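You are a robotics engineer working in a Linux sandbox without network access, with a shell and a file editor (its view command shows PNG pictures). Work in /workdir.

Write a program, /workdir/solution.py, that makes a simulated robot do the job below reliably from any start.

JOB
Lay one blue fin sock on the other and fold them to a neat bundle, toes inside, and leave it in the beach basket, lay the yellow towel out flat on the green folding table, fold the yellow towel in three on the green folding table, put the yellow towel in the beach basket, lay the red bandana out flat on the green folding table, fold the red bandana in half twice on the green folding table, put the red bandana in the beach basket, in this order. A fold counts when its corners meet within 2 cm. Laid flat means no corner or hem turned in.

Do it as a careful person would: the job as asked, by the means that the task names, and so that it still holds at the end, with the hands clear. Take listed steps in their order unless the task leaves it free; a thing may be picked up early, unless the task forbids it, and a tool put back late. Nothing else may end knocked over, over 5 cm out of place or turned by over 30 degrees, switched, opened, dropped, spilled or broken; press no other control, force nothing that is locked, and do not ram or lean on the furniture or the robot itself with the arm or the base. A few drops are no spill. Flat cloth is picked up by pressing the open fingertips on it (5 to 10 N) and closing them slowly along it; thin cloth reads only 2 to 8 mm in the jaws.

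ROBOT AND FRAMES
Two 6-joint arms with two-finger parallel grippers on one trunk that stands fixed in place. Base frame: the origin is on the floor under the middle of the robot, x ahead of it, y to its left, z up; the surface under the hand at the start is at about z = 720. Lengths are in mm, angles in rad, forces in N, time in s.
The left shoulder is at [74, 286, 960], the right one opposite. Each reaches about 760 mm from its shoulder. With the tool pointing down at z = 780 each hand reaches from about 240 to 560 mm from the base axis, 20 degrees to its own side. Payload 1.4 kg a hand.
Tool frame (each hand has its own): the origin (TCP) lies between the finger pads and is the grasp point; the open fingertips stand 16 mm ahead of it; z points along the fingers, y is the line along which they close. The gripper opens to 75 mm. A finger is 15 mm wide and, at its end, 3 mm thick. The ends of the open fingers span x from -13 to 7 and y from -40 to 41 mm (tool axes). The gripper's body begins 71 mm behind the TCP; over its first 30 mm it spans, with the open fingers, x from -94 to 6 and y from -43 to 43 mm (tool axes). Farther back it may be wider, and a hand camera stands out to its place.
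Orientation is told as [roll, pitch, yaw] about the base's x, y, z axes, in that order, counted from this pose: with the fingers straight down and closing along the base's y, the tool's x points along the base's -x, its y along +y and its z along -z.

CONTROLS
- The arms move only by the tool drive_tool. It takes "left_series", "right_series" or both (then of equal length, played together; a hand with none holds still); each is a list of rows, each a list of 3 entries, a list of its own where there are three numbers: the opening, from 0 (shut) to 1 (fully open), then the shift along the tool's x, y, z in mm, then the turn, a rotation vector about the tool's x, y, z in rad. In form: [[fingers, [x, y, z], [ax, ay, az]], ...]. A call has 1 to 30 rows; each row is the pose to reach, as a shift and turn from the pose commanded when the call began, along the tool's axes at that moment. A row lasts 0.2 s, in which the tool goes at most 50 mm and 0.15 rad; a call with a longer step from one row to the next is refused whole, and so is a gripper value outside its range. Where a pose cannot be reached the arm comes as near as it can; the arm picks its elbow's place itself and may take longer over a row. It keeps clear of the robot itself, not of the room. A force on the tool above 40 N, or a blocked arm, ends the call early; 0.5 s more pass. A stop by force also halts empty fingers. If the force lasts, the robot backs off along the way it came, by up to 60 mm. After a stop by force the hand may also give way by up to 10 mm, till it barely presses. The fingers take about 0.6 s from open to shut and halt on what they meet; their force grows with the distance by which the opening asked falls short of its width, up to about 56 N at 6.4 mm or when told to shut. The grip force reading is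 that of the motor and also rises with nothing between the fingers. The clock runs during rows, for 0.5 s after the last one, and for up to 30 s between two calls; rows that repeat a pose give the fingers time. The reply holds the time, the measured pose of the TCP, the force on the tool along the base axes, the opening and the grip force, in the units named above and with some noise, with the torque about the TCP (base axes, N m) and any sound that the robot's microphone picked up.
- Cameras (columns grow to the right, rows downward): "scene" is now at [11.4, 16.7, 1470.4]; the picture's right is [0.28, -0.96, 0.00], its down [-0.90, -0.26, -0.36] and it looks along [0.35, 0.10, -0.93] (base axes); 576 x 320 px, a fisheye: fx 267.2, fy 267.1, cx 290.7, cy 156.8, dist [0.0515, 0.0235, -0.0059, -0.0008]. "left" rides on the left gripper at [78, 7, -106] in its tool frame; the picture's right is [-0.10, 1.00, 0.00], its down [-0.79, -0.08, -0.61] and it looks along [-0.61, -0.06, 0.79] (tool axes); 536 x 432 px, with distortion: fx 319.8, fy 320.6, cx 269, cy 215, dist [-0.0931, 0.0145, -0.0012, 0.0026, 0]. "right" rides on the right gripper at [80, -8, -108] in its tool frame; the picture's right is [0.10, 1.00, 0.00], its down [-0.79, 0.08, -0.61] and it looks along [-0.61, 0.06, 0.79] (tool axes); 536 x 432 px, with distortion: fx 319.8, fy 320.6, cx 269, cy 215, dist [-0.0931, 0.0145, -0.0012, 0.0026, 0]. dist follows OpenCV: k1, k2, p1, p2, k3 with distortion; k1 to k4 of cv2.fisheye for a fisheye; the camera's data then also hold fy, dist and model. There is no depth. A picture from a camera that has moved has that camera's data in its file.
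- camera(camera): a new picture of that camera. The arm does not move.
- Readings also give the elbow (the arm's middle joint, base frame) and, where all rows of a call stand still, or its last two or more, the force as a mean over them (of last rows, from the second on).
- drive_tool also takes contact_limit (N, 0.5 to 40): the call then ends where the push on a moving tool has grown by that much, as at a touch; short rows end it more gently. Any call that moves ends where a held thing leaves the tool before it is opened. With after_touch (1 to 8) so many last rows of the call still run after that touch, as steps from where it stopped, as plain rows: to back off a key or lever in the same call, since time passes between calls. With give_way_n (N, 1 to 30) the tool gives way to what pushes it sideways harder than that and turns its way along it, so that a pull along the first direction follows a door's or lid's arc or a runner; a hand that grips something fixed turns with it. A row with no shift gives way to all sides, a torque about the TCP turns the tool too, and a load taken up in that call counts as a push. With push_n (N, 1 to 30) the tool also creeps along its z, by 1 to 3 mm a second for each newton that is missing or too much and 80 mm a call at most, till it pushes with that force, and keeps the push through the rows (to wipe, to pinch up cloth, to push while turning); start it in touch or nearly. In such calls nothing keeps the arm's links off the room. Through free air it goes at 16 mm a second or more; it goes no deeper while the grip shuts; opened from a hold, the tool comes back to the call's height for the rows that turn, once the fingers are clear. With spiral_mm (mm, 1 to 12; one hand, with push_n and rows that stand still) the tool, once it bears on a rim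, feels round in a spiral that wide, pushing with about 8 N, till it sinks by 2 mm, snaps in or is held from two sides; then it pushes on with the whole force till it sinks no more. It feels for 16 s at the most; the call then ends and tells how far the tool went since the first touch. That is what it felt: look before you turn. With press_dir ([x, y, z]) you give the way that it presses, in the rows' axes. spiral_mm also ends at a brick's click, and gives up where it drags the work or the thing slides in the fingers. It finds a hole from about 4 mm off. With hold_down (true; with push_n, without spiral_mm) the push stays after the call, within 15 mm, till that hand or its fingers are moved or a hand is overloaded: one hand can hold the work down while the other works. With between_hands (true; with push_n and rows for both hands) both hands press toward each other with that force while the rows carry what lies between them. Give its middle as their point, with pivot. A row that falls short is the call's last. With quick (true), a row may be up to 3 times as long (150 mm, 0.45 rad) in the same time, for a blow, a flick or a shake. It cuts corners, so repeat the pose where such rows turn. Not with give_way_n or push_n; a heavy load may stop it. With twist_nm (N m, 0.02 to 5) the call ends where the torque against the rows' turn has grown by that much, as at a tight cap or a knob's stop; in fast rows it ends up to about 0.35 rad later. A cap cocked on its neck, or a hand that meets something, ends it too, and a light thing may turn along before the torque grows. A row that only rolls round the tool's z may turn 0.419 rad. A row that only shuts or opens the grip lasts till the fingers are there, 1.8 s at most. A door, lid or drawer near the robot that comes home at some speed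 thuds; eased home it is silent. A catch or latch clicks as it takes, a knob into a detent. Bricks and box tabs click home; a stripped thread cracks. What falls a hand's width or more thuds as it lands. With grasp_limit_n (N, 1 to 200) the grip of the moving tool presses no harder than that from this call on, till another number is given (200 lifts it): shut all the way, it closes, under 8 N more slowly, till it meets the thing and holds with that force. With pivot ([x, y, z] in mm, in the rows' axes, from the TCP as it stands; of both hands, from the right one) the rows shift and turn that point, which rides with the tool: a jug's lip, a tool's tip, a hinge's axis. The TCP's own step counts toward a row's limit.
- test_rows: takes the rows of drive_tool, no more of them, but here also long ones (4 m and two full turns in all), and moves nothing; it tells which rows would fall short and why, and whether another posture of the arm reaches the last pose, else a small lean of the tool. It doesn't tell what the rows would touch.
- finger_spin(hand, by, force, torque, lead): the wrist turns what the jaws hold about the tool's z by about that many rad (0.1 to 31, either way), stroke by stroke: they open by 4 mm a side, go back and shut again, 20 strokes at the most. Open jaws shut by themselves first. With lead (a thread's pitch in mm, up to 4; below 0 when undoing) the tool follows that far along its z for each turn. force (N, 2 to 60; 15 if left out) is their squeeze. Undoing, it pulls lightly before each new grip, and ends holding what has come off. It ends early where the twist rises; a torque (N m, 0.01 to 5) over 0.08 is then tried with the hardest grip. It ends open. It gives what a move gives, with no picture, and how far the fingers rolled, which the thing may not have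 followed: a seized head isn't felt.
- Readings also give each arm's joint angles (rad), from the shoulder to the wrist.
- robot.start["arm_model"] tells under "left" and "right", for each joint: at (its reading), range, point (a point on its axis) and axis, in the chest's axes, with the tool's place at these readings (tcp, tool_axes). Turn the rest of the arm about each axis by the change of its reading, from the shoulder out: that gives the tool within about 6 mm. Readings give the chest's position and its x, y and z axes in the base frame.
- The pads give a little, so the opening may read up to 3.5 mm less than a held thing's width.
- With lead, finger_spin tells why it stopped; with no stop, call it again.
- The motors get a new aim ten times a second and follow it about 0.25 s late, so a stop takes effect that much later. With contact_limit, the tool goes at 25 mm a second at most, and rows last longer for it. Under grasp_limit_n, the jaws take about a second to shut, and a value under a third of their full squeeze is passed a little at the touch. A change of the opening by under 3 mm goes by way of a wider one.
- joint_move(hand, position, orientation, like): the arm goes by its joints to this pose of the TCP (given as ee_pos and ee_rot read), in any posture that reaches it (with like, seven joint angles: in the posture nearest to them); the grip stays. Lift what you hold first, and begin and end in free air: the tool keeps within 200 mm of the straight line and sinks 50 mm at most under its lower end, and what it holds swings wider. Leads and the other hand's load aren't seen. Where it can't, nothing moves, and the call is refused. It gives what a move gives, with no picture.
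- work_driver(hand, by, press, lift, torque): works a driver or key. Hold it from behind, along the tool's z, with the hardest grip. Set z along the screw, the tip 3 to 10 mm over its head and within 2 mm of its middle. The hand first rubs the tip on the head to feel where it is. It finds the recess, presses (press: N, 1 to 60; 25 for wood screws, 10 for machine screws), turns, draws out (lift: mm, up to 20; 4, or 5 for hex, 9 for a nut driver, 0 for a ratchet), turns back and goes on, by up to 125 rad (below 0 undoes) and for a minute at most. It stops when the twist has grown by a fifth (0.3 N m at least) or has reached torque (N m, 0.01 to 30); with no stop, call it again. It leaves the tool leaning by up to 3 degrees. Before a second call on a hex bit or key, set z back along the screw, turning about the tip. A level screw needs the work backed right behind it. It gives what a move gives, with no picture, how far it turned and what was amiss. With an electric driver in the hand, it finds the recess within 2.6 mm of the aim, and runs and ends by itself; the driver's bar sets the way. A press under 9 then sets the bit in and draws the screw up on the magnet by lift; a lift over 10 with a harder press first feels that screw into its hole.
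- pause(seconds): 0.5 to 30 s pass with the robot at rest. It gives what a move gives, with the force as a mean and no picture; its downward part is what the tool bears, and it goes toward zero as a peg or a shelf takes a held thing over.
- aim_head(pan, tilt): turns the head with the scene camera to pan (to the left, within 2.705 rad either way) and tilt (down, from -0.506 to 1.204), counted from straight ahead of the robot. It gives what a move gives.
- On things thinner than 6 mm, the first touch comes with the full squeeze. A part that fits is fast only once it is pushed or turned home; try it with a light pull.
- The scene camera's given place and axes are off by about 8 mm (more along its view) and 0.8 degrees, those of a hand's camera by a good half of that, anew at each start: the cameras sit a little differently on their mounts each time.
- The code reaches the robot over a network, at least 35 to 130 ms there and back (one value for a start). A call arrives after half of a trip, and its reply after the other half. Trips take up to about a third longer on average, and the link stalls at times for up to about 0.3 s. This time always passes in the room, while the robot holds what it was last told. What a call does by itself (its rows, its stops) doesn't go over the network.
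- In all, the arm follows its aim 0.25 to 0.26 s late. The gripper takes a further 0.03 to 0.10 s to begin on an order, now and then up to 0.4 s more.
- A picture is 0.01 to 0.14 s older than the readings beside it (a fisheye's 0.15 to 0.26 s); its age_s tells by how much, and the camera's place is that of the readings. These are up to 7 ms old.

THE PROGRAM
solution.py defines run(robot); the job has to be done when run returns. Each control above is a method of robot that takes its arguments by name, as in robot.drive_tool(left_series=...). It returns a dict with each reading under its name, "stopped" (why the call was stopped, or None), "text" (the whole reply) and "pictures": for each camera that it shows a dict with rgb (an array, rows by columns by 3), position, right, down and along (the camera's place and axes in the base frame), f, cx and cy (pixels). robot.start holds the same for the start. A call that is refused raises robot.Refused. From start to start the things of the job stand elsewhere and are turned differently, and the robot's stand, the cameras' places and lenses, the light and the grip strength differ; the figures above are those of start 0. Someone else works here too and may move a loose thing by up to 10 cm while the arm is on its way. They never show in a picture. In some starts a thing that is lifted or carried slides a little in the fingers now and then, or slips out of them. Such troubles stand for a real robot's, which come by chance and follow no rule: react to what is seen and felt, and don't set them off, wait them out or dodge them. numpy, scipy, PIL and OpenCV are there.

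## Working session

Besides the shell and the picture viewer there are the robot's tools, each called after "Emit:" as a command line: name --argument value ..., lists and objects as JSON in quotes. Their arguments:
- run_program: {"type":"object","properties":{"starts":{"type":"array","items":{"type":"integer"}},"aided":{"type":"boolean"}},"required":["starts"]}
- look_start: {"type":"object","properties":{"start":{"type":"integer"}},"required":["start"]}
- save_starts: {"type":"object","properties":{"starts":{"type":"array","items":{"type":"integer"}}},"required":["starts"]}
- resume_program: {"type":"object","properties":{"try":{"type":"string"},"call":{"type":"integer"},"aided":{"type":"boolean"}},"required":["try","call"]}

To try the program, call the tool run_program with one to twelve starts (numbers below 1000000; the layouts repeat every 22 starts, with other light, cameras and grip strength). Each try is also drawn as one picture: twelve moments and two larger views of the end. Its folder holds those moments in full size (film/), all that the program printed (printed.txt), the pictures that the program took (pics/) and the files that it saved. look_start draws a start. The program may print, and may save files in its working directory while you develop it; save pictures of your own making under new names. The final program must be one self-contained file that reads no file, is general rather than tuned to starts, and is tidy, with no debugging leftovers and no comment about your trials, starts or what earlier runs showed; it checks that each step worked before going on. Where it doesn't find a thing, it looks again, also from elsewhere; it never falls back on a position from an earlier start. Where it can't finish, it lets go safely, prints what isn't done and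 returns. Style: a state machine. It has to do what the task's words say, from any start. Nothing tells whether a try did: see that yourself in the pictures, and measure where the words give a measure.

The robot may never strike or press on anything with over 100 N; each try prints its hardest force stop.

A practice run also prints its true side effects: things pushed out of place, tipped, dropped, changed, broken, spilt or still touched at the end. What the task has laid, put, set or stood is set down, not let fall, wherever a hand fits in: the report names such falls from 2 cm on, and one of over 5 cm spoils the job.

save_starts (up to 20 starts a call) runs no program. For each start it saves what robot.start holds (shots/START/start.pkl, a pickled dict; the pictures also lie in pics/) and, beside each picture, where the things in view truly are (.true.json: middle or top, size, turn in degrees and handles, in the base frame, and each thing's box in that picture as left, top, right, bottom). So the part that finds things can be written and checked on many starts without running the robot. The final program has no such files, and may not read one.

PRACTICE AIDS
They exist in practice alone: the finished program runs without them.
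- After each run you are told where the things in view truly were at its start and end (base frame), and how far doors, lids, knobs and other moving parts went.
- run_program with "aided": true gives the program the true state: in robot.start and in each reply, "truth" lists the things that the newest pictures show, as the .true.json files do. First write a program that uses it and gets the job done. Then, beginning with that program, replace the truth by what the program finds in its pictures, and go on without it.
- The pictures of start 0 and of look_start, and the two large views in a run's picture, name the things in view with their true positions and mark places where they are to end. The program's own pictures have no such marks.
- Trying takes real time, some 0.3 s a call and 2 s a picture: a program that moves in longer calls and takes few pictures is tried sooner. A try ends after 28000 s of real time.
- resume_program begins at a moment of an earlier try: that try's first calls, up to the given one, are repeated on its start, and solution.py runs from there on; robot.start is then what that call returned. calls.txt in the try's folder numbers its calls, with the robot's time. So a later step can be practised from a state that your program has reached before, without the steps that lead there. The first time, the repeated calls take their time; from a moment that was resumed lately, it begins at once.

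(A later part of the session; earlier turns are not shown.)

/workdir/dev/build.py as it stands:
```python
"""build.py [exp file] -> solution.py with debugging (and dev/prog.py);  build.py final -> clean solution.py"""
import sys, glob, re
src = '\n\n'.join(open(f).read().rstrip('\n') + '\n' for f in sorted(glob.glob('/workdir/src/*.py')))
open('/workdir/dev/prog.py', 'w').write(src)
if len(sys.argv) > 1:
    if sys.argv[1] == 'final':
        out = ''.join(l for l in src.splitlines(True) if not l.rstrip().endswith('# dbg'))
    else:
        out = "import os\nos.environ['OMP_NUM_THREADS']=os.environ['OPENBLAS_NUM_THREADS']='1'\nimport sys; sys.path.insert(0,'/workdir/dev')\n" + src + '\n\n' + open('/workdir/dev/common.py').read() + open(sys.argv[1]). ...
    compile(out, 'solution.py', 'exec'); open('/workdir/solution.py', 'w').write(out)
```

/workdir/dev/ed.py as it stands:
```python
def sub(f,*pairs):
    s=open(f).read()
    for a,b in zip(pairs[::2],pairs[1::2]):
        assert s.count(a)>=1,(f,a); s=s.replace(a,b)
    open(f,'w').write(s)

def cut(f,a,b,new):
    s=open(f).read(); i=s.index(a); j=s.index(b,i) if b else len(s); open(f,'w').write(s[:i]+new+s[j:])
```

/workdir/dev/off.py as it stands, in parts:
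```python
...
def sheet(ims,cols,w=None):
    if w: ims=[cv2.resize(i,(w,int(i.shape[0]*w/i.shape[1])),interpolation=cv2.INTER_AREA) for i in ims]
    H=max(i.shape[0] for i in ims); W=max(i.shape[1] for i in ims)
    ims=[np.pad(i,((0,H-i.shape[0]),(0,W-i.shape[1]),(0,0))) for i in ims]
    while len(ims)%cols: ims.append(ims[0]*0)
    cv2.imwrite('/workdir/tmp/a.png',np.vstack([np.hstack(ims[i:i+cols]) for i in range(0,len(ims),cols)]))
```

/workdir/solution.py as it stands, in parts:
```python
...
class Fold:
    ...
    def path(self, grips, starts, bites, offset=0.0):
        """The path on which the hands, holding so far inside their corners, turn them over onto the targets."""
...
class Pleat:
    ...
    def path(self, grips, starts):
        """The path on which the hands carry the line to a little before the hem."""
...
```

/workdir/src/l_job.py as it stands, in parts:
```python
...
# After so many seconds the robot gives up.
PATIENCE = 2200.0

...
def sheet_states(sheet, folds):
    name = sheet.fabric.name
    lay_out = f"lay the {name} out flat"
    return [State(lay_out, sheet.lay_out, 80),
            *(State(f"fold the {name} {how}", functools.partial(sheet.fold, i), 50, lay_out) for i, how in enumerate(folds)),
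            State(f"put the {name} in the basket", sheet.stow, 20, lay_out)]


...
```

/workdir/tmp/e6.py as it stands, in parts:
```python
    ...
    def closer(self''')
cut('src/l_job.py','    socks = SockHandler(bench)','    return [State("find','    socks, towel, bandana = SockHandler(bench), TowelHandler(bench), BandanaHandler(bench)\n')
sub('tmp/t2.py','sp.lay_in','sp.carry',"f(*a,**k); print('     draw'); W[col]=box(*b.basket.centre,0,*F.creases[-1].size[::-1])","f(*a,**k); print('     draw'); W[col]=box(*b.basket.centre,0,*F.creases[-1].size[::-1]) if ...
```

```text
truly, at the end (base frame, mm): beach basket top [431.0, -437.0, 724.0], turned 95.0 degrees; blue fin sock middle [556.0, -357.0, 743.0], its own corners (two of the hem, then the upper outer ends) [[569.0, -349.0, 748.0], [553.0, -418.0, 753.0], [514.0, -385.0, 767.0], [514.0, -336.0, 750.0]], the middle of its top edge [563.0, -336.0, 725.0], 32% lying open; blue fin sock middle [557.0, -353.0, 742.0], its own corners (two of the hem, then the upper outer ends) [[588.0, -337.0, 739.0], [552.0, -413.0, 760.0], [510.0, -396.0, 752.0], [502.0, -342.0, 734.0]], the middle of its top edge [561.0, -333.0, 726.0], 30% lying open; yellow towel middle [349.0, -459.0, 736.0], its own corners [[246.0, -316.0, 727.0], [301.0, -587.0, 758.0], [451.0, -589.0, 772.0], [425.0, -320.0, 731.0]], 33% lying open; green folding table top [500.0, -40.0, 720.0], turned -90.0 degrees; red bandana middle [629.0, 14.0, 722.0], its own corners [[715.0, -190.0, 734.0], [736.0, 188.0, 735.0], [749.0, 199.0, 729.0], [712.0, -193.0, 721.0]], 48% lying open; beach basket middle [431.0, -437.0, 740.0], turned 95.0 degrees
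85 s, find the table and the basket: done
136 s, lay one sock on the other: done
157 s, fold the toes in: done
179 s, fold the cuffs over: done
205 s, put the socks in the basket: done
208 s, check the socks in the basket: done
213 s, move the bandana aside: done
247 s, draw the towel out: done
251 s, make room for the towel: done
374 s, lay the towel out flat: done
404 s, fold the towel in three: done
455 s, put the towel in the basket: done
727 s, lay the bandana out flat: done
789 s, fold the bandana in half: to be done over
Setback: the bandana slipped out of the fingers
1314 s, lay the bandana out flat: done
1379 s, fold the bandana in half: done
1452 s, fold the bandana in half again: to be done over
Setback: a move fell short: out of reach
1772 s, lay the bandana out flat: done
1818 s, fold the bandana in half: done
1919 s, fold the bandana in half again: to be done over
2185 s, lay the bandana out flat: done
Not done: fold the bandana in half; fold the bandana in half again; put the bandana in the basket

start 99: the program ran to its end; ended at 1360 s after 865 calls; force stops 0; side effects: none; picture: runs/092_start99/film.png
truly, at the start (base frame, mm): beach basket top [400.0, -450.0, 724.0], turned -90.0 degrees; blue fin sock middle [380.0, 26.0, 723.0], its own corners (two of the hem, then the upper outer ends) [[229.0, 134.0, 726.0], [343.0, -49.0, 722.0], [566.0, -33.0, 723.0], [556.0, 42.0, 726.0]], the middle of its top edge [359.0, 47.0, 722.0], 100% lying open; blue fin sock middle [375.0, -150.0, 723.0], its own corners (two of the hem, then the upper outer ends) [[254.0, -9.0, 726.0], [320.0, -215.0, 722.0], [541.0, -253.0, 723.0], [549.0, -178.0, 726.0]], the middle of its top edge [359.0, -125.0, 722.0], 100% lying open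; yellow towel middle [371.0, 385.0, 742.0], its own corners [[330.0, 431.0, 723.0], [430.0, 495.0, 723.0], [468.0, 427.0, 732.0], [237.0, 355.0, 723.0]], 26% lying open; green folding table top [500.0, -40.0, 720.0], turned -90.0 degrees; red bandana middle [637.0, 309.0, 747.0], its own corners [[650.0, 316.0, 721.0], [589.0, 158.0, 728.0], [738.0, 309.0, 721.0], [659.0, 461.0, 725.0]], 17% lying open; beach basket middle [400.0, -450.0, 740.0], turned -90.0 degrees
truly, at the end (base frame, mm): beach basket top [398.0, -459.0, 724.0], turned -89.0 degrees; blue fin sock middle [535.0, -388.0, 743.0], its own corners (two of the hem, then the upper outer ends) [[547.0, -378.0, 754.0], [532.0, -451.0, 745.0], [490.0, -412.0, 763.0], [486.0, -357.0, 748.0]], the middle of its top edge [543.0, -366.0, 725.0], 34% lying open; blue fin sock middle [535.0, -383.0, 741.0], its own corners (two of the hem, then the upper outer ends) [[568.0, -377.0, 740.0], [526.0, -442.0, 756.0], [479.0, -423.0, 746.0], [482.0, -365.0, 734.0]], the middle of its top edge [536.0, -358.0, 730.0], 32% lying open; yellow towel middle [325.0, -475.0, 736.0], its own corners [[239.0, -323.0, 735.0], [250.0, -599.0, 747.0], [417.0, -608.0, 776.0], [413.0, -335.0, 727.0]], 35% lying open; green folding table top [500.0, -40.0, 720.0], turned -90.0 degrees; red bandana middle [356.0, -458.0, 748.0], its own corners [[322.0, -332.0, 751.0], [328.0, -333.0, 744.0], [333.0, -325.0, 742.0], [329.0, -344.0, 761.0]], 19% lying open; beach basket middle [398.0, -459.0, 740.0], turned -89.0 degrees
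80 s, find the table and the basket: done
138 s, lay one sock on the other: done
170 s, fold the toes in: done
191 s, fold the cuffs over: done
219 s, put the socks in the basket: done
223 s, check the socks in the basket: done
254 s, move the bandana aside: done
284 s, draw the towel out: done
286 s, make room for the towel: done
370 s, lay the towel out flat: done
396 s, fold the towel in three: to be done over
411 s, lay the towel out flat: done
439 s, fold the towel in three: done
469 s, put the towel in the basket: done
574 s, lay the bandana out flat: done
636 s, fold the bandana in half: done
754 s, fold the bandana in half again: to be done over
950 s, lay the bandana out flat: done
994 s, fold the bandana in half: done
1081 s, fold the bandana in half again: to be done over
1213 s, lay the bandana out flat: done
1258 s, fold the bandana in half: done
1331 s, fold the bandana in half again: done
1358 s, put the bandana in the basket: done
The job is done.

start 103: the program ran to its end; ended at 783 s after 495 calls; force stops 0; side effects: none; picture: runs/092_start103/film.png
truly, at the start (base frame, mm): beach basket top [450.0, -500.0, 724.0], turned -90.0 degrees; blue fin sock middle [430.0, -24.0, 723.0], its own corners (two of the hem, then the upper outer ends) [[279.0, 84.0, 726.0], [393.0, -99.0, 722.0], [616.0, -83.0, 723.0], [606.0, -8.0, 726.0]], the middle of its top edge [409.0, -3.0, 722.0], 100% lying open; blue fin sock middle [425.0, -200.0, 723.0], its own corners (two of the hem, then the upper outer ends) [[304.0, -59.0, 726.0], [370.0, -265.0, 722.0], [591.0, -303.0, 723.0], [599.0, -228.0, 726.0]], the middle of its top edge [409.0, -175.0, 722.0], 100% lying open; yellow towel middle [359.0, 233.0, 742.0], its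 own corners [[309.0, 273.0, 723.0], [410.0, 371.0, 723.0], [448.0, 296.0, 731.0], [241.0, 122.0, 751.0]], 26% lying open; green folding table top [550.0, -90.0, 720.0], turned -90.0 degrees; red bandana middle [704.0, 323.0, 748.0], its own corners [[727.0, 323.0, 721.0], [626.0, 192.0, 722.0], [787.0, 314.0, 721.0], [774.0, 455.0, 721.0]], 17% lying open
truly, at the end (base frame, mm): beach basket top [450.0, -506.0, 724.0], turned -89.0 degrees; blue fin sock middle [577.0, -434.0, 742.0], its own corners (two of the hem, then the upper outer ends) [[592.0, -436.0, 750.0], [559.0, -493.0, 744.0], [525.0, -451.0, 743.0], [534.0, -384.0, 734.0]], the middle of its top edge [585.0, -410.0, 725.0], 33% lying open; blue fin sock middle [578.0, -433.0, 740.0], its own corners (two of the hem, then the upper outer ends) [[600.0, -432.0, 742.0], [555.0, -488.0, 757.0], [512.0, -440.0, 726.0], [540.0, -398.0, 729.0]], the middle of its top edge [583.0, -405.0, 727.0], 30% lying open; yellow towel middle [370.0, -520.0, 736.0], its own corners [[448.0, -371.0, 733.0], [461.0, -646.0, 766.0], [299.0, -646.0, 752.0], [290.0, -370.0, 735.0]], 33% lying open; green folding table top [550.0, -90.0, 720.0], turned -90.0 degrees; red bandana middle [409.0, -504.0, 744.0], its own corners [[401.0, -366.0, 762.0], [411.0, -376.0, 750.0], [409.0, -375.0, 743.0], [409.0, -379.0, 763.0]], 24% lying open; beach basket middle [450.0, -506.0, 740.0], turned -89.0 degrees
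85 s, find the table and the basket: done
137 s, lay one sock on the other: done
158 s, fold the toes in: done
180 s, fold the cuffs over: done
204 s, put the socks in the basket: done
208 s, check the socks in the basket: done
242 s, move the bandana aside: done
267 s, draw the towel out: done
271 s, make room for the towel: done
385 s, lay the towel out flat: done
415 s, fold the towel in three: done
446 s, put the towel in the basket: done
628 s, lay the bandana out flat: done
675 s, fold the bandana in half: done
752 s, fold the bandana in half again: done
782 s, put the bandana in the basket: done
The job is done.

start 105: the program ran to its end; ended at 1652 s after 1073 calls; force stops 0; side effects: none; picture: runs/092_start105/film.png
truly, at the start (base frame, mm): beach basket top [400.0, -550.0, 724.0], turned -90.0 degrees; blue fin sock middle [380.0, -74.0, 723.0], its own corners (two of the hem, then the upper outer ends) [[229.0, 34.0, 726.0], [343.0, -150.0, 722.0], [566.0, -133.0, 723.0], [556.0, -58.0, 726.0]], the middle of its top edge [359.0, -53.0, 722.0], 100% lying open; blue fin sock middle [375.0, -251.0, 723.0], its own corners (two of the hem, then the upper outer ends) [[254.0, -109.0, 726.0], [320.0, -315.0, 722.0], [541.0, -353.0, 723.0], [549.0, -278.0, 726.0]], the middle of its top edge [359.0, -225.0, 722.0], 100% lying open; yellow towel middle [350.0, 300.0, 742.0], its own corners [[302.0, 317.0, 723.0], [370.0, 438.0, 723.0], [433.0, 381.0, 735.0], [236.0, 220.0, 747.0]], 26% lying open; green folding table top [500.0, -140.0, 720.0], turned -90.0 degrees; red bandana middle [667.0, 280.0, 749.0], its own corners [[689.0, 298.0, 721.0], [628.0, 140.0, 723.0], [742.0, 315.0, 745.0], [665.0, 439.0, 728.0]],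 15% lying open
truly, at the end (base frame, mm): beach basket top [399.0, -558.0, 724.0], turned -89.0 degrees; blue fin sock middle [532.0, -484.0, 744.0], its own corners (two of the hem, then the upper outer ends) [[550.0, -483.0, 753.0], [520.0, -540.0, 756.0], [484.0, -511.0, 750.0], [482.0, -445.0, 735.0]], the middle of its top edge [543.0, -460.0, 725.0], 30% lying open; blue fin sock middle [531.0, -484.0, 742.0], its own corners (two of the hem, then the upper outer ends) [[559.0, -479.0, 746.0], [519.0, -537.0, 762.0], [474.0, -523.0, 733.0], [490.0, -474.0, 725.0]], the middle of its top edge [534.0, -455.0, 731.0], 29% lying open; yellow towel middle [325.0, -564.0, 735.0], its own corners [[392.0, -697.0, 761.0], [413.0, -438.0, 727.0], [235.0, -422.0, 747.0], [240.0, -696.0, 746.0]], 36% lying open; green folding table top [500.0, -140.0, 720.0], turned -90.0 degrees; red bandana middle [389.0, -575.0, 739.0], its own corners [[431.0, -452.0, 749.0], [426.0, -445.0, 737.0], [425.0, -441.0, 736.0], [423.0, -443.0, 725.0]], 25% lying open; beach basket middle [399.0, -558.0, 740.0], turned -89.0 degrees
81 s, find the table and the basket: done
129 s, lay one sock on the other: done
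150 s, fold the toes in: done
170 s, fold the cuffs over: done
199 s, put the socks in the basket: done
202 s, check the socks in the basket: done
206 s, move the bandana aside: done
236 s, draw the towel out: done
239 s, make room for the towel: done
444 s, lay the towel out flat: done
488 s, fold the towel in three: to be done over
739 s, lay the towel out flat: done
776 s, fold the towel in three: done
906 s, put the towel in the basket: to be done over
1180 s, lay the towel out flat: done
1237 s, fold the towel in three: done
1279 s, put the towel in the basket: done
1508 s, lay the bandana out flat: done
1552 s, fold the bandana in half: done
Setback: a move fell short: out of reach
1622 s, fold the bandana in half again: done
1651 s, put the bandana in the basket: done
The job is done.

start 106: the program ran to its end; ended at 2240 s after 1404 calls; force stops 0; side effects: none; picture: runs/092_start106/film.png
truly, at the start (base frame, mm): beach basket top [400.0, -450.0, 724.0], turned -90.0 degrees; blue fin sock middle [380.0, 26.0, 723.0], its own corners (two of the hem, then the upper outer ends) [[229.0, 134.0, 726.0], [343.0, -49.0, 722.0], [566.0, -33.0, 723.0], [556.0, 42.0, 726.0]], the middle of its top edge [359.0, 47.0, 722.0], 100% lying open; blue fin sock middle [375.0, -150.0, 723.0], its own corners (two of the hem, then the upper outer ends) [[254.0, -9.0, 726.0], [320.0, -215.0, 722.0], [541.0, -253.0, 723.0], [549.0, -178.0, 726.0]], the middle of its top edge [359.0, -125.0, 722.0], 100% lying open; yellow towel middle [394.0, 301.0, 742.0], its own corners [[348.0, 347.0, 723.0], [444.0, 419.0, 723.0], [474.0, 355.0, 732.0], [311.0, 160.0, 723.0]], 28% lying open; green folding table top [500.0, -40.0, 720.0], turned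 -90.0 degrees; red bandana middle [637.0, 387.0, 748.0], its own corners [[661.0, 397.0, 721.0], [588.0, 248.0, 722.0], [696.0, 406.0, 745.0], [685.0, 527.0, 729.0]], 15% lying open
truly, at the end (base frame, mm): beach basket top [399.0, -456.0, 724.0], turned -90.0 degrees; blue fin sock middle [523.0, -380.0, 743.0], its own corners (two of the hem, then the upper outer ends) [[550.0, -367.0, 744.0], [514.0, -442.0, 755.0], [472.0, -402.0, 750.0], [472.0, -347.0, 740.0]], the middle of its top edge [534.0, -359.0, 729.0], 32% lying open; blue fin sock middle [522.0, -375.0, 742.0], its own corners (two of the hem, then the upper outer ends) [[553.0, -354.0, 736.0], [511.0, -434.0, 759.0], [465.0, -416.0, 741.0], [461.0, -358.0, 733.0]], the middle of its top edge [523.0, -346.0, 735.0], 32% lying open; yellow towel middle [319.0, -456.0, 737.0], its own corners [[226.0, -319.0, 752.0], [244.0, -594.0, 727.0], [402.0, -599.0, 766.0], [399.0, -329.0, 761.0]], 33% lying open; green folding table top [500.0, -40.0, 720.0], turned -90.0 degrees; red bandana middle [589.0, 2.0, 722.0], its own corners [[686.0, 165.0, 723.0], [686.0, 191.0, 740.0], [680.0, -201.0, 725.0], [674.0, -209.0, 725.0]], 48% lying open; beach basket middle [399.0, -456.0, 740.0], turned -90.0 degrees
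truly, parts that move: jaw of the second pink peg turns from 0 (shut) to 17 (open) degrees: -0 at the start, -0 to -0 on the way, -0 at the end
79 s, find the table and the basket: done
128 s, lay one sock on the other: done
149 s, fold the toes in: done
170 s, fold the cuffs over: done
195 s, put the socks in the basket: done
198 s, check the socks in the basket: done
202 s, move the bandana aside: done
235 s, draw the towel out: done
238 s, make room for the towel: done
291 s, lay the towel out flat: done
349 s, fold the towel in three: to be done over
404 s, lay the towel out flat: done
439 s, fold the towel in three: done
478 s, put the towel in the basket: done
616 s, lay the bandana out flat: done
669 s, fold the bandana in half: to be done over
1104 s, lay the bandana out flat: done
1153 s, fold the bandana in half: done
1264 s, fold the bandana in half again: to be done over
1460 s, lay the bandana out flat: done
1506 s, fold the bandana in half: to be done over
2007 s, lay the bandana out flat: done
2052 s, fold the bandana in half: to be done over
2187 s, lay the bandana out flat: done
Not done: fold the bandana in half; fold the bandana in half again; put the bandana in the basket

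start 107: the program ran to its end; ended at 642 s after 419 calls; force stops 0; side effects: none; picture: runs/092_start107/film.png
truly, at the start (base frame, mm): beach basket top [400.0, -550.0, 724.0], turned -90.0 degrees; blue fin sock middle [380.0, -74.0, 723.0], its own corners (two of the hem, then the upper outer ends) [[229.0, 34.0, 726.0], [343.0, -149.0, 722.0], [566.0, -133.0, 723.0], [556.0, -58.0, 726.0]], the middle of its top edge [359.0, -53.0, 722.0], 100% lying open; blue fin sock middle [375.0, -250.0, 723.0], its own corners (two of the hem, then the upper outer ends) [[254.0, -109.0, 726.0], [320.0, -315.0, 722.0], [541.0, -353.0, 723.0], [549.0, -278.0, 726.0]], the middle of its top edge [359.0, -225.0, 722.0], 100% lying open; yellow towel middle [330.0, 307.0, 742.0], its own corners [[275.0, 334.0, 723.0], [349.0, 446.0, 723.0], [409.0, 388.0, 731.0], [224.0, 232.0, 723.0]], 27% lying open; green folding table top [500.0, -140.0, 720.0], turned -90.0 degrees; red bandana middle [620.0, 267.0, 743.0], its own corners [[630.0, 262.0, 721.0], [516.0, 171.0, 725.0], [670.0, 288.0, 721.0], [701.0, 390.0, 722.0]], 19% lying open
truly, at the end (base frame, mm): beach basket top [399.0, -560.0, 724.0], turned -89.0 degrees; blue fin sock middle [530.0, -484.0, 742.0], its own corners (two of the hem, then the upper outer ends) [[548.0, -486.0, 746.0], [523.0, -543.0, 744.0], [474.0, -511.0, 743.0], [477.0, -443.0, 739.0]], the middle of its top edge [544.0, -456.0, 728.0], 32% lying open; blue fin sock middle [530.0, -485.0, 741.0], its own corners (two of the hem, then the upper outer ends) [[558.0, -482.0, 748.0], [509.0, -539.0, 747.0], [469.0, -522.0, 726.0], [486.0, -469.0, 726.0]], the middle of its top edge [537.0, -453.0,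 734.0], 31% lying open; yellow towel middle [335.0, -573.0, 735.0], its own corners [[424.0, -432.0, 733.0], [408.0, -711.0, 773.0], [245.0, -700.0, 739.0], [269.0, -424.0, 748.0]], 34% lying open; green folding table top [500.0, -140.0, 720.0], turned -90.0 degrees; red bandana middle [375.0, -565.0, 741.0], its own corners [[386.0, -428.0, 747.0], [389.0, -430.0, 748.0], [390.0, -434.0, 752.0], [387.0, -426.0, 742.0]], 25% lying open; beach basket middle [399.0, -560.0, 740.0], turned -89.0 degrees
83 s, find the table and the basket: done
132 s, lay one sock on the other: done
154 s, fold the toes in: done
176 s, fold the cuffs over: done
205 s, put the socks in the basket: done
208 s, check the socks in the basket: done
240 s, move the bandana aside: done
265 s, draw the towel out: done
269 s, make room for the towel: done
328 s, lay the towel out flat: done
357 s, fold the towel in three: done
388 s, put the towel in the basket: done
499 s, lay the bandana out flat: done
545 s, fold the bandana in half: done
611 s, fold the bandana in half again: done
640 s, put the bandana in the basket: done
The job is done.

start 109: the program ran to its end; ended at 2208 s after 1415 calls; force stops 0; side effects: none; picture: runs/092_start109/film.png
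truly, at the start (base frame, mm): beach basket top [450.0, -500.0, 724.0], turned -90.0 degrees; blue fin sock middle [430.0, -24.0, 723.0], its own corners (two of the hem, then the upper outer ends) [[279.0, 84.0, 726.0], [393.0, -100.0, 722.0], [616.0, -83.0, 723.0], [606.0, -8.0, 726.0]], the middle of its top edge [409.0, -3.0, 722.0], 100% lying open; blue fin sock middle [425.0, -201.0, 723.0], its own corners (two of the hem, then the upper outer ends) [[304.0, -59.0, 726.0], [370.0, -265.0, 722.0], [591.0, -303.0, 723.0], [599.0, -228.0, 726.0]], the middle of its top edge [409.0, -175.0, 722.0], 100% lying open; yellow towel middle [325.0, 255.0, 743.0], its own corners [[278.0, 287.0, 723.0], [368.0, 381.0, 723.0], [404.0, 329.0, 738.0], [208.0, 220.0, 723.0]], 25% lying open; green folding table top [550.0, -90.0, 720.0], turned -90.0 degrees; red bandana middle [663.0, 351.0, 749.0], its own corners [[685.0, 344.0, 721.0], [583.0, 226.0, 730.0], [741.0, 334.0, 721.0], [709.0, 476.0, 721.0]], 15% lying open
truly, at the end (base frame, mm): beach basket top [447.0, -518.0, 724.0], turned -89.0 degrees; blue fin sock middle [583.0, -444.0, 743.0], its own corners (two of the hem, then the upper outer ends) [[606.0, -448.0, 750.0], [570.0, -501.0, 737.0], [522.0, -442.0, 749.0], [547.0, -389.0, 752.0]], the middle of its top edge [598.0, -416.0, 725.0], 31% lying open; blue fin sock middle [583.0, -442.0, 742.0], its own corners (two of the hem, then the upper outer ends) [[614.0, -438.0, 746.0], [551.0, -486.0, 750.0], [513.0, -446.0, 727.0], [549.0, -393.0, 726.0]], the middle of its top edge [595.0, -411.0, 735.0], 32% lying open; yellow towel middle [383.0, -528.0, 736.0], its own corners [[471.0, -386.0, 744.0], [465.0, -644.0, 780.0], [306.0, -658.0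, 743.0], [306.0, -382.0, 746.0]], 32% lying open; green folding table top [550.0, -90.0, 720.0], turned -90.0 degrees; red bandana middle [468.0, -4.0, 722.0], its own corners [[259.0, -196.0, 722.0], [288.0, 197.0, 721.0], [686.0, 189.0, 723.0], [649.0, -199.0, 721.0]], 97% lying open; beach basket middle [447.0, -518.0, 740.0], turned -89.0 degrees
82 s, find the table and the basket: done
132 s, lay one sock on the other: done
152 s, fold the toes in: done
174 s, fold the cuffs over: done
199 s, put the socks in the basket: done
202 s, check the socks in the basket: done
206 s, move the bandana aside: done
257 s, draw the towel out: done
261 s, make room for the towel: done
Setback: a move fell short: out of reach
512 s, lay the towel out flat: done
570 s, fold the towel in three: to be done over
584 s, lay the towel out flat: done
616 s, fold the towel in three: done
727 s, put the towel in the basket: to be done over
988 s, lay the towel out flat: done
1046 s, fold the towel in three: to be done over
1110 s, lay the towel out flat: done
1139 s, fold the towel in three: done
1186 s, put the towel in the basket: done
Setback: a move fell short: out of reach
1406 s, lay the bandana out flat: done
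1453 s, fold the bandana in half: done
1574 s, fold the bandana in half again: to be done over
1747 s, lay the bandana out flat: done
1802 s, fold the bandana in half: done
1932 s, fold the bandana in half again: to be done over
2085 s, lay the bandana out flat: done
Setback: the pinch missed the bandana
Setback: the pinch missed the bandana
Not done: fold the bandana in half; fold the bandana in half again; put the bandana in the basket

start 110: the program ran to its end; ended at 1142 s after 698 calls; force stops 0; side effects: none; picture: runs/092_start110/film.png
truly, at the start (base frame, mm): beach basket top [550.0, 400.0, 724.0], turned 90.0 degrees; blue fin sock middle [570.0, -76.0, 723.0], its own corners (two of the hem, then the upper outer ends) [[721.0, -184.0, 726.0], [607.0, -1.0, 722.0], [384.0, -17.0, 723.0], [394.0, -92.0, 726.0]], the middle of its top edge [591.0, -97.0, 722.0], 100% lying open; blue fin sock middle [575.0, 100.0, 723.0], its own corners (two of the hem, then the upper outer ends) [[696.0, -41.0, 726.0], [630.0, 165.0, 722.0], [409.0, 203.0, 723.0], [401.0, 128.0, 726.0]], the middle of its top edge [591.0, 75.0, 722.0], 100% lying open; yellow towel middle [609.0, -442.0, 743.0], its own corners [[661.0, -484.0, 723.0], [571.0, -565.0, 723.0], [510.0, -502.0, 732.0], [709.0, -313.0, 764.0]], 27% lying open; green folding table top [450.0, -10.0, 720.0], turned 90.0 degrees; red bandana middle [309.0, -422.0, 751.0], its own corners [[268.0, -409.0, 721.0], [403.0, -319.0, 722.0], [260.0, -430.0, 799.0], [216.0, -546.0, 721.0]], 15% lying open
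truly, at the end (base frame, mm): beach basket top [549.0, 408.0, 724.0], turned 89.0 degrees; blue fin sock middle [689.0, 341.0, 742.0], its own corners (two of the hem, then the upper outer ends) [[659.0, 329.0, 742.0], [710.0, 401.0, 732.0], [740.0, 355.0, 766.0], [727.0, 297.0, 762.0]], the middle of its top edge [701.0, 312.0, 732.0], 37% lying open; blue fin sock middle [688.0, 344.0, 740.0], its own corners (two of the hem, then the upper outer ends) [[652.0, 334.0, 739.0], [720.0, 398.0, 752.0], [741.0, 364.0, 756.0], [736.0, 301.0, 745.0]], the middle of its top edge [709.0, 308.0, 735.0], 35% lying open; yellow towel middle [479.0, 416.0, 736.0], its own corners [[399.0, 271.0, 744.0], [395.0, 547.0, 747.0], [556.0, 565.0, 765.0], [576.0, 285.0, 727.0]], 35% lying open; green folding table top [450.0, -10.0, 720.0], turned 90.0 degrees; red bandana middle [540.0, 403.0, 742.0], its own corners [[559.0, 268.0, 751.0], [563.0, 272.0, 745.0], [564.0, 268.0, 758.0], [570.0, 270.0, 755.0]], 24% lying open; middle sliding door middle [81.0, 688.0, 1032.0], slid to 950.0 (shut 0.0, open 950.0); beach basket middle [549.0, 408.0, 740.0], turned 89.0 degrees; inner sliding door middle [86.0, 728.0, 1032.0], slid to 1900.0 (shut 0.0, open 1900.0)
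truly, parts that move: middle sliding door slides from 0 (shut) to 950 (open) mm: 950 at the start, 950 to 950 on the way, 950 at the end; inner sliding door slides from 0 (shut) to 1900 (open) mm: 1900 at the start, 1900 to 1900 on the way, 1900 at the end; jaw of the second pink peg turns from 0 (shut) to 17 (open) degrees: -0 at the start, -0 to -0 on the way, -0 at the end; jaw of the third green peg turns from 0 (shut) to 17 (open) degrees: -0 at the start, -0 to -0 on the way, -0 at the end; jaw of the third orange peg turns from 0 (shut) to 17 (open) degrees: -0 at the start, -0 to -0 on the way, -0 at the end
86 s, find the table and the basket: done
161 s, lay one sock on the other: done
184 s, fold the toes in: done
206 s, fold the cuffs over: done
232 s, put the socks in the basket: done
236 s, check the socks in the basket: done
243 s, move the bandana aside: done
281 s, draw the towel out: done
287 s, make room for the towel: done
542 s, lay the towel out flat: done
643 s, fold the towel in three: done
688 s, put the towel in the basket: done
767 s, lay the bandana out flat: done
812 s, fold the bandana in half: done
Setback: a move fell short: stopped in row 5 (right hand): the arm was blocked; the commanded pose is now the measured one
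875 s, fold the bandana in half again: to be done over
993 s, lay the bandana out flat: done
1038 s, fold the bandana in half: done
1111 s, fold the bandana in half again: done
1140 s, put the bandana in the basket: done
The job is done.

start 114: the program ran to its end; ended at 2168 s after 1329 calls; force stops 2, the hardest at 40 N; side effects: none; picture: runs/092_start114/film.png
truly, at the start (base frame, mm): beach basket top [562.0, -427.0, 724.0], turned -94.0 degrees; blue fin sock middle [380.0, 26.0, 723.0], its own corners (two of the hem, then the upper outer ends) [[229.0, 134.0, 726.0], [343.0, -50.0, 722.0], [566.0, -33.0, 723.0], [556.0, 42.0, 726.0]], the middle of its top edge [359.0, 47.0, 722.0], 100% lying open; blue fin sock middle [375.0, -151.0, 723.0], its own corners (two of the hem, then the upper outer ends) [[254.0, -9.0, 726.0], [320.0, -215.0, 722.0], [541.0, -253.0, 723.0], [549.0, -178.0, 726.0]], the middle of its top edge [359.0, -125.0, 722.0], 100% lying open; yellow towel middle [327.0, 296.0, 741.0], its own corners [[275.0, 336.0, 723.0], [360.0, 420.0, 724.0], [409.0, 360.0, 731.0], [205.0, 237.0, 723.0]], 26% lying open; green folding table top [500.0, -40.0, 720.0], turned -90.0 degrees; red bandana middle [604.0, 299.0, 749.0], its own corners [[623.0, 312.0, 721.0], [528.0, 172.0, 731.0], [669.0, 329.0, 733.0], [685.0, 436.0, 721.0]], 15% lying open
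truly, at the end (base frame, mm): beach basket top [561.0, -439.0, 724.0], turned -93.0 degrees; blue fin sock middle [701.0, -374.0, 742.0], its own corners (two of the hem, then the upper outer ends) [[729.0, -373.0, 745.0], [693.0, -432.0, 757.0], [644.0, -402.0, 743.0], [647.0, -334.0, 729.0]], the middle of its top edge [711.0, -348.0, 728.0], 34% lying open; blue fin sock middle [702.0, -367.0, 741.0], its own corners (two of the hem, then the upper outer ends) [[735.0, -347.0, 738.0], [691.0, -424.0, 760.0], [641.0, -410.0, 729.0], [658.0, -355.0, 725.0]], the middle of its top edge [701.0, -339.0, 734.0], 33% lying open; yellow towel middle [489.0, -438.0, 735.0], its own corners [[406.0, -565.0, 730.0], [428.0, -294.0, 761.0], [580.0, -338.0, 740.0], [569.0, -578.0, 756.0]], 32% lying open; green folding table top [500.0, -40.0, 720.0], turned -90.0 degrees; red bandana middle [529.0, -440.0, 743.0], its own corners [[551.0, -305.0, 751.0], [542.0, -307.0, 764.0], [546.0, -298.0, 757.0], [556.0, -308.0, 755.0]], 24% lying open; beach basket middle [561.0, -439.0, 740.0], turned -93.0 degrees
truly, parts that move: middle sliding door slides from 0 (shut) to 950 (open) mm: 950 at the start, 950 to 950 on the way, 950 at the end; jaw of the third orange peg turns from 0 (shut) to 17 (open) degrees: -0 at the start, -0 to -0 on the way, -0 at the end; jaw of the second pink peg turns from 0 (shut) to 17 (open) degrees: -0 at the start, -0 to -0 on the way, -0 at the end; jaw of the third green peg turns from 0 (shut) to 17 (open) degrees: -0 at the start, -0 to -0 on the way, -0 at the end; jaw of the first blue peg turns from 0 (shut) to 17 (open) degrees: -0 at the start, -0 to -0 on the way, -0 at the end
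80 s, find the table and the basket: done
131 s, lay one sock on the other: done
151 s, fold the toes in: done
173 s, fold the cuffs over: done
203 s, put the socks in the basket: done
207 s, check the socks in the basket: done
248 s, move the bandana aside: done
288 s, draw the towel out: done
291 s, make room for the towel: done
461 s, lay the towel out flat: done
490 s, fold the towel in three: done
603 s, put the towel in the basket: to be done over
733 s, lay the towel out flat: done
761 s, fold the towel in three: done
805 s, put the towel in the basket: done
1008 s, lay the bandana out flat: done
1064 s, fold the bandana in half: done
1135 s, fold the bandana in half again: to be done over
1321 s, lay the bandana out flat: done
1367 s, fold the bandana in half: done
1456 s, fold the bandana in half again: to be done over
1614 s, lay the bandana out flat: done
1671 s, fold the bandana in half: done
1786 s, fold the bandana in half again: to be done over
1950 s, lay the bandana out flat: done
2018 s, fold the bandana in half: done
Setback: a move fell short: stopped in row 3 (right hand): the force on the tool passed its limit at 40 N (the readings are from after the stop); the commanded pose is now the measured one
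Setback: a move fell short: out of reach
2127 s, fold the bandana in half again: done
2167 s, put the bandana in the basket: done
The job is done.
```

```bash
cd /workdir && cp solution.py tmp/solution_092.py && python3 - <<'E'
import numpy as np
D={94:[[482,-330,730],[464,-339,740],[474,-333,735],[478,-334,734]],
97:[[436,-636,746],[435,-626,740],[436,-627,741],[436,-630,751]],
99:[[322,-332,751],[328,-333,744],[333,-325,742],[329,-344,761]],
103:[[401,-366,762],[411,-376,750],[409,-375,743],[409,-379,763]],
105:[[431,-452,749],[426,-445,737],[425,-441,736],[423,-443,725]],
107:[[386,-428,747],[389,-430,748],[390,-434,752],[387,-426,742]],
110:[[559,268,751],[563,272,745],[564,268,758],[570,270,755]],
114:[[551,-305,751],[542,-307,764],[546,-298,757],[556,-308,755]]}
for s,c in D.items():
    c=np.array(c,float); d=c[:,None]-c; print(s,np.linalg.norm(d[...,:2],axis=-1).max().round(1),np.linalg.norm(d,axis=-1).max().round(1))
E
ls runs/092_start107 runs/092_start107/film; ls runs/092_start107/pics | tail -6
python3 - <<'E'
import glob,cv2,numpy as np
T=[]
for s in (94,97,99,103,105,107,110,114):
    fs=sorted([f for f in glob.glob(f'/workdir/runs/092_start{s}/pics/*.png') if 'scene' not in f],key=lambda f:int(f.split('/')[-1].split('_')[0]))
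    im=cv2.imread(fs[-1]); print(fs[-1]); cv2.putText(im,str(s),(8,28),0,1,(255,255,255),2); T.append(im)
cv2.imwrite('/workdir/tmp/end092.png',np.vstack([np.hstack(T[:4]),np.hstack(T[4:])]))
E
```

```text
94 20.1 22.5
97 10.0 11.7
99 19.4 27.2
103 15.3 22.5
105 12.5 26.9
107 8.5 13.2
110 11.2 13.6
114 14.1 16.7
runs/092_start107:
calls.txt
film
film.png
pics
printed.txt
solution.py

runs/092_start107/film:
00_0s.png
01_56s.png
02_108s.png
03_194s.png
04_269s.png
05_329s.png
06_388s.png
07_448s.png
08_500s.png
09_564s.png
10_612s.png
11_642s.png
444_right.json
444_right.png
451_scene.json
451_scene.png
452_right.json
452_right.png
/workdir/runs/092_start94/pics/1199_right.png
/workdir/runs/092_start97/pics/940_right.png
/workdir/runs/092_start99/pics/897_right.png
/workdir/runs/092_start103/pics/528_right.png
/workdir/runs/092_start105/pics/1103_right.png
/workdir/runs/092_start107/pics/452_right.png
/workdir/runs/092_start110/pics/728_left.png
/workdir/runs/092_start114/pics/1361_right.png
```

View /workdir/runs/092_start107/film.png

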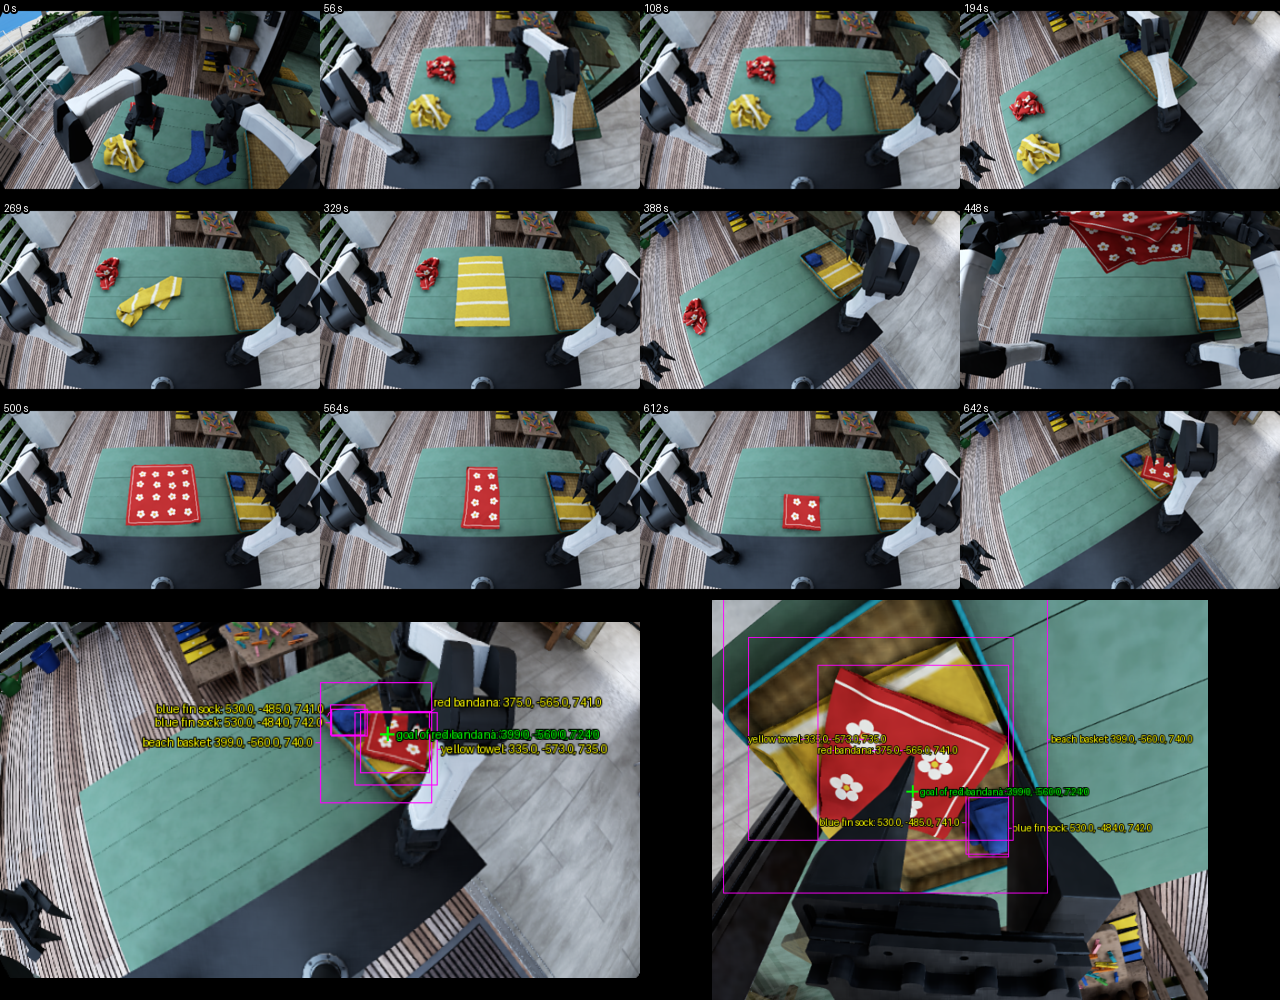

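View /workdir/tmp/end092.png

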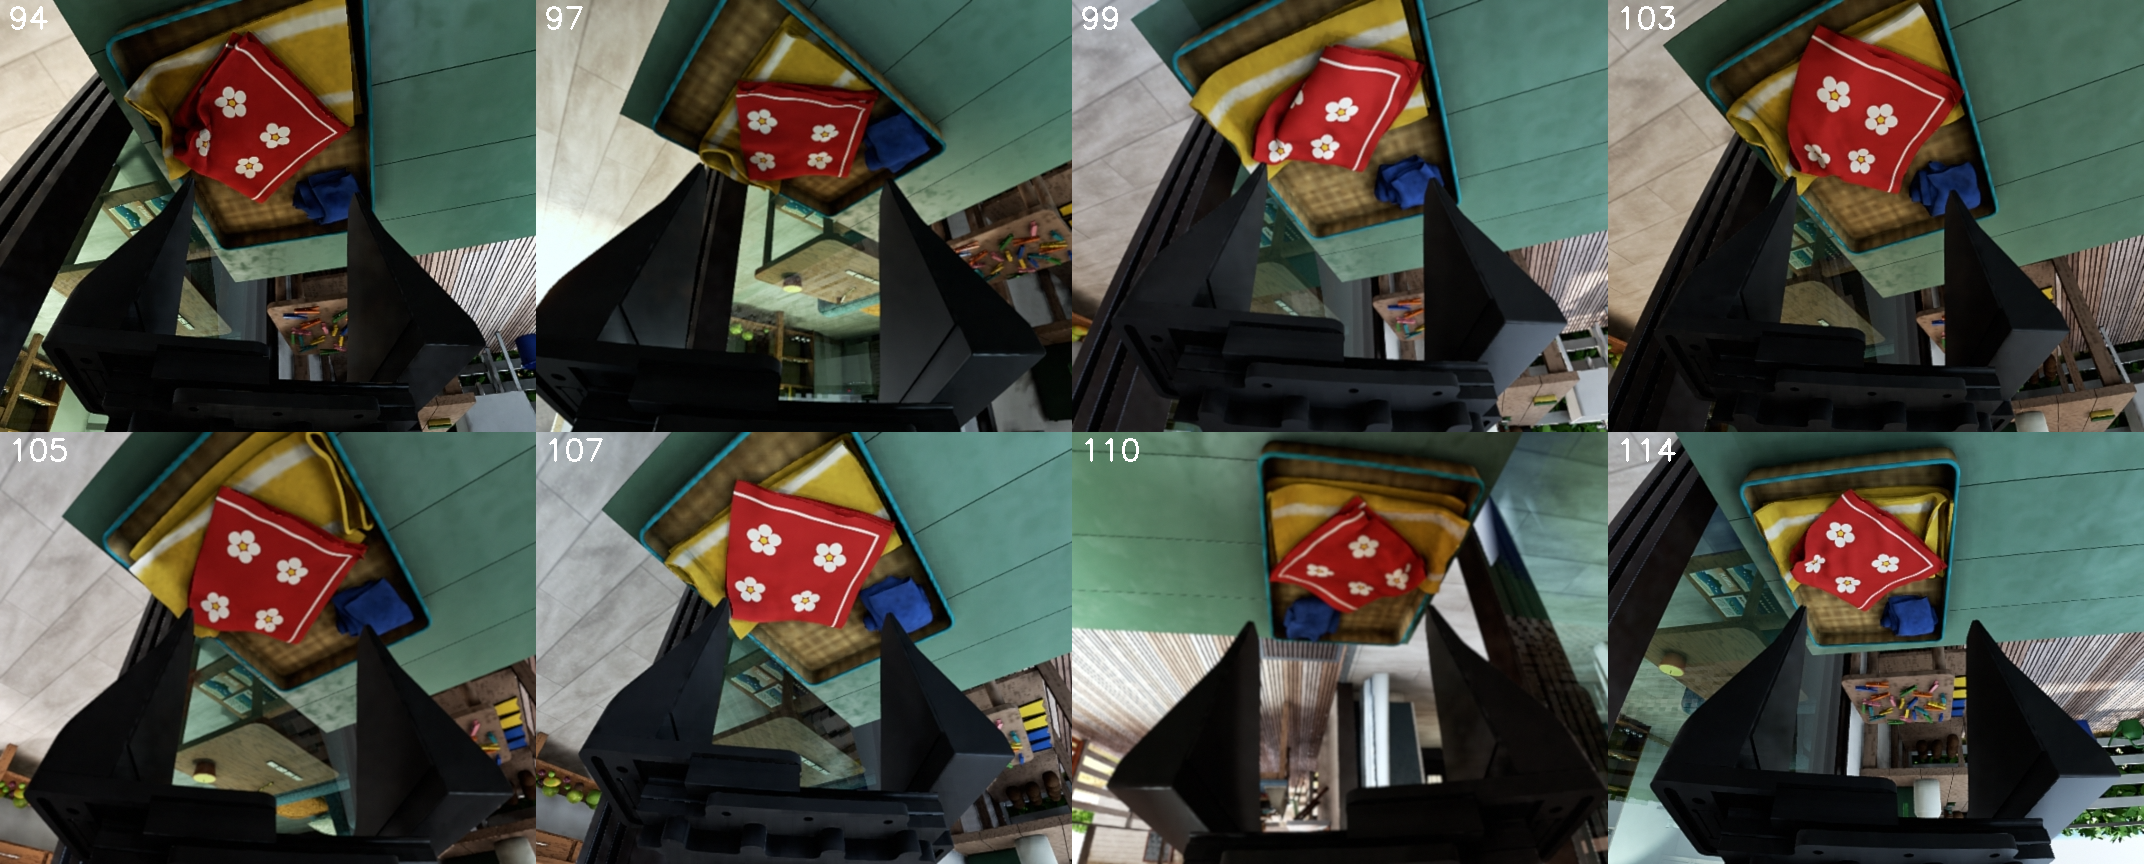

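```bash
cd /workdir && tail -5 runs/092_start107/calls.txt | cut -c1-200; grep -n -i "force" runs/092_start114/calls.txt | cut -c1-250 | head; for s in 89 98 106 109; do echo $s; tail -3 runs/092_start$s/calls.txt | cut -c1-160; done
```

```text
415 639.2 s drive_tool
416 640.3 s pause
417 640.3 s camera
418 640.4 s camera
419 641.9 s drive_tool
89
1410 2203.5 s drive_tool
1411 2205.3 s drive_tool
1412 2208.1 s drive_tool
98
1323 2225.4 s drive_tool
1324 2227.2 s drive_tool
1325 2229.9 s drive_tool
106
1402 2235.2 s drive_tool
1403 2236.9 s drive_tool
1404 2240.1 s drive_tool
109
1413 2203.6 s drive_tool
1414 2204.7 s drive_tool
1415 2207.8 s drive_tool
```

```bash
cd /workdir && python3 - <<'E'
import sys; sys.path.insert(0,'dev')
from ed import *
sub('src/l_job.py',"PATIENCE = 2200.0","PATIENCE = 6000.0","sheet.lay_out, 80)","sheet.lay_out, 150)","(sheet.fold, i), 50,","(sheet.fold, i), 90,")
E
python3 dev/build.py final; diff tmp/solution_092.py solution.py; python3 tmp/lint.py | grep -v "unused local"; mkdir -p /tmp/alone && cp solution.py /tmp/alone/ && cd /tmp/alone && python3 -c "import solution; print(solution.run, solution.PATIENCE)"; grep -c -E "dbg|debug|truth|open\(" solution.py
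```

```text
2743c2743
< PATIENCE = 2200.0
---
> PATIENCE = 6000.0
2759,2760c2759,2760
<     return [State(lay_out, sheet.lay_out, 80),
<             *(State(f"fold the {name} {how}", functools.partial(sheet.fold, i), 50, lay_out) for i, how in enumerate(folds)),
---
>     return [State(lay_out, sheet.lay_out, 150),
>             *(State(f"fold the {name} {how}", functools.partial(sheet.fold, i), 90, lay_out) for i, how in enumerate(folds)),
unused globals {'run'}
unused methods []
unread attrs set()
2810 lines; longest 144
<function run at 0x7fad0a7c76a0> 6000.0
0
```

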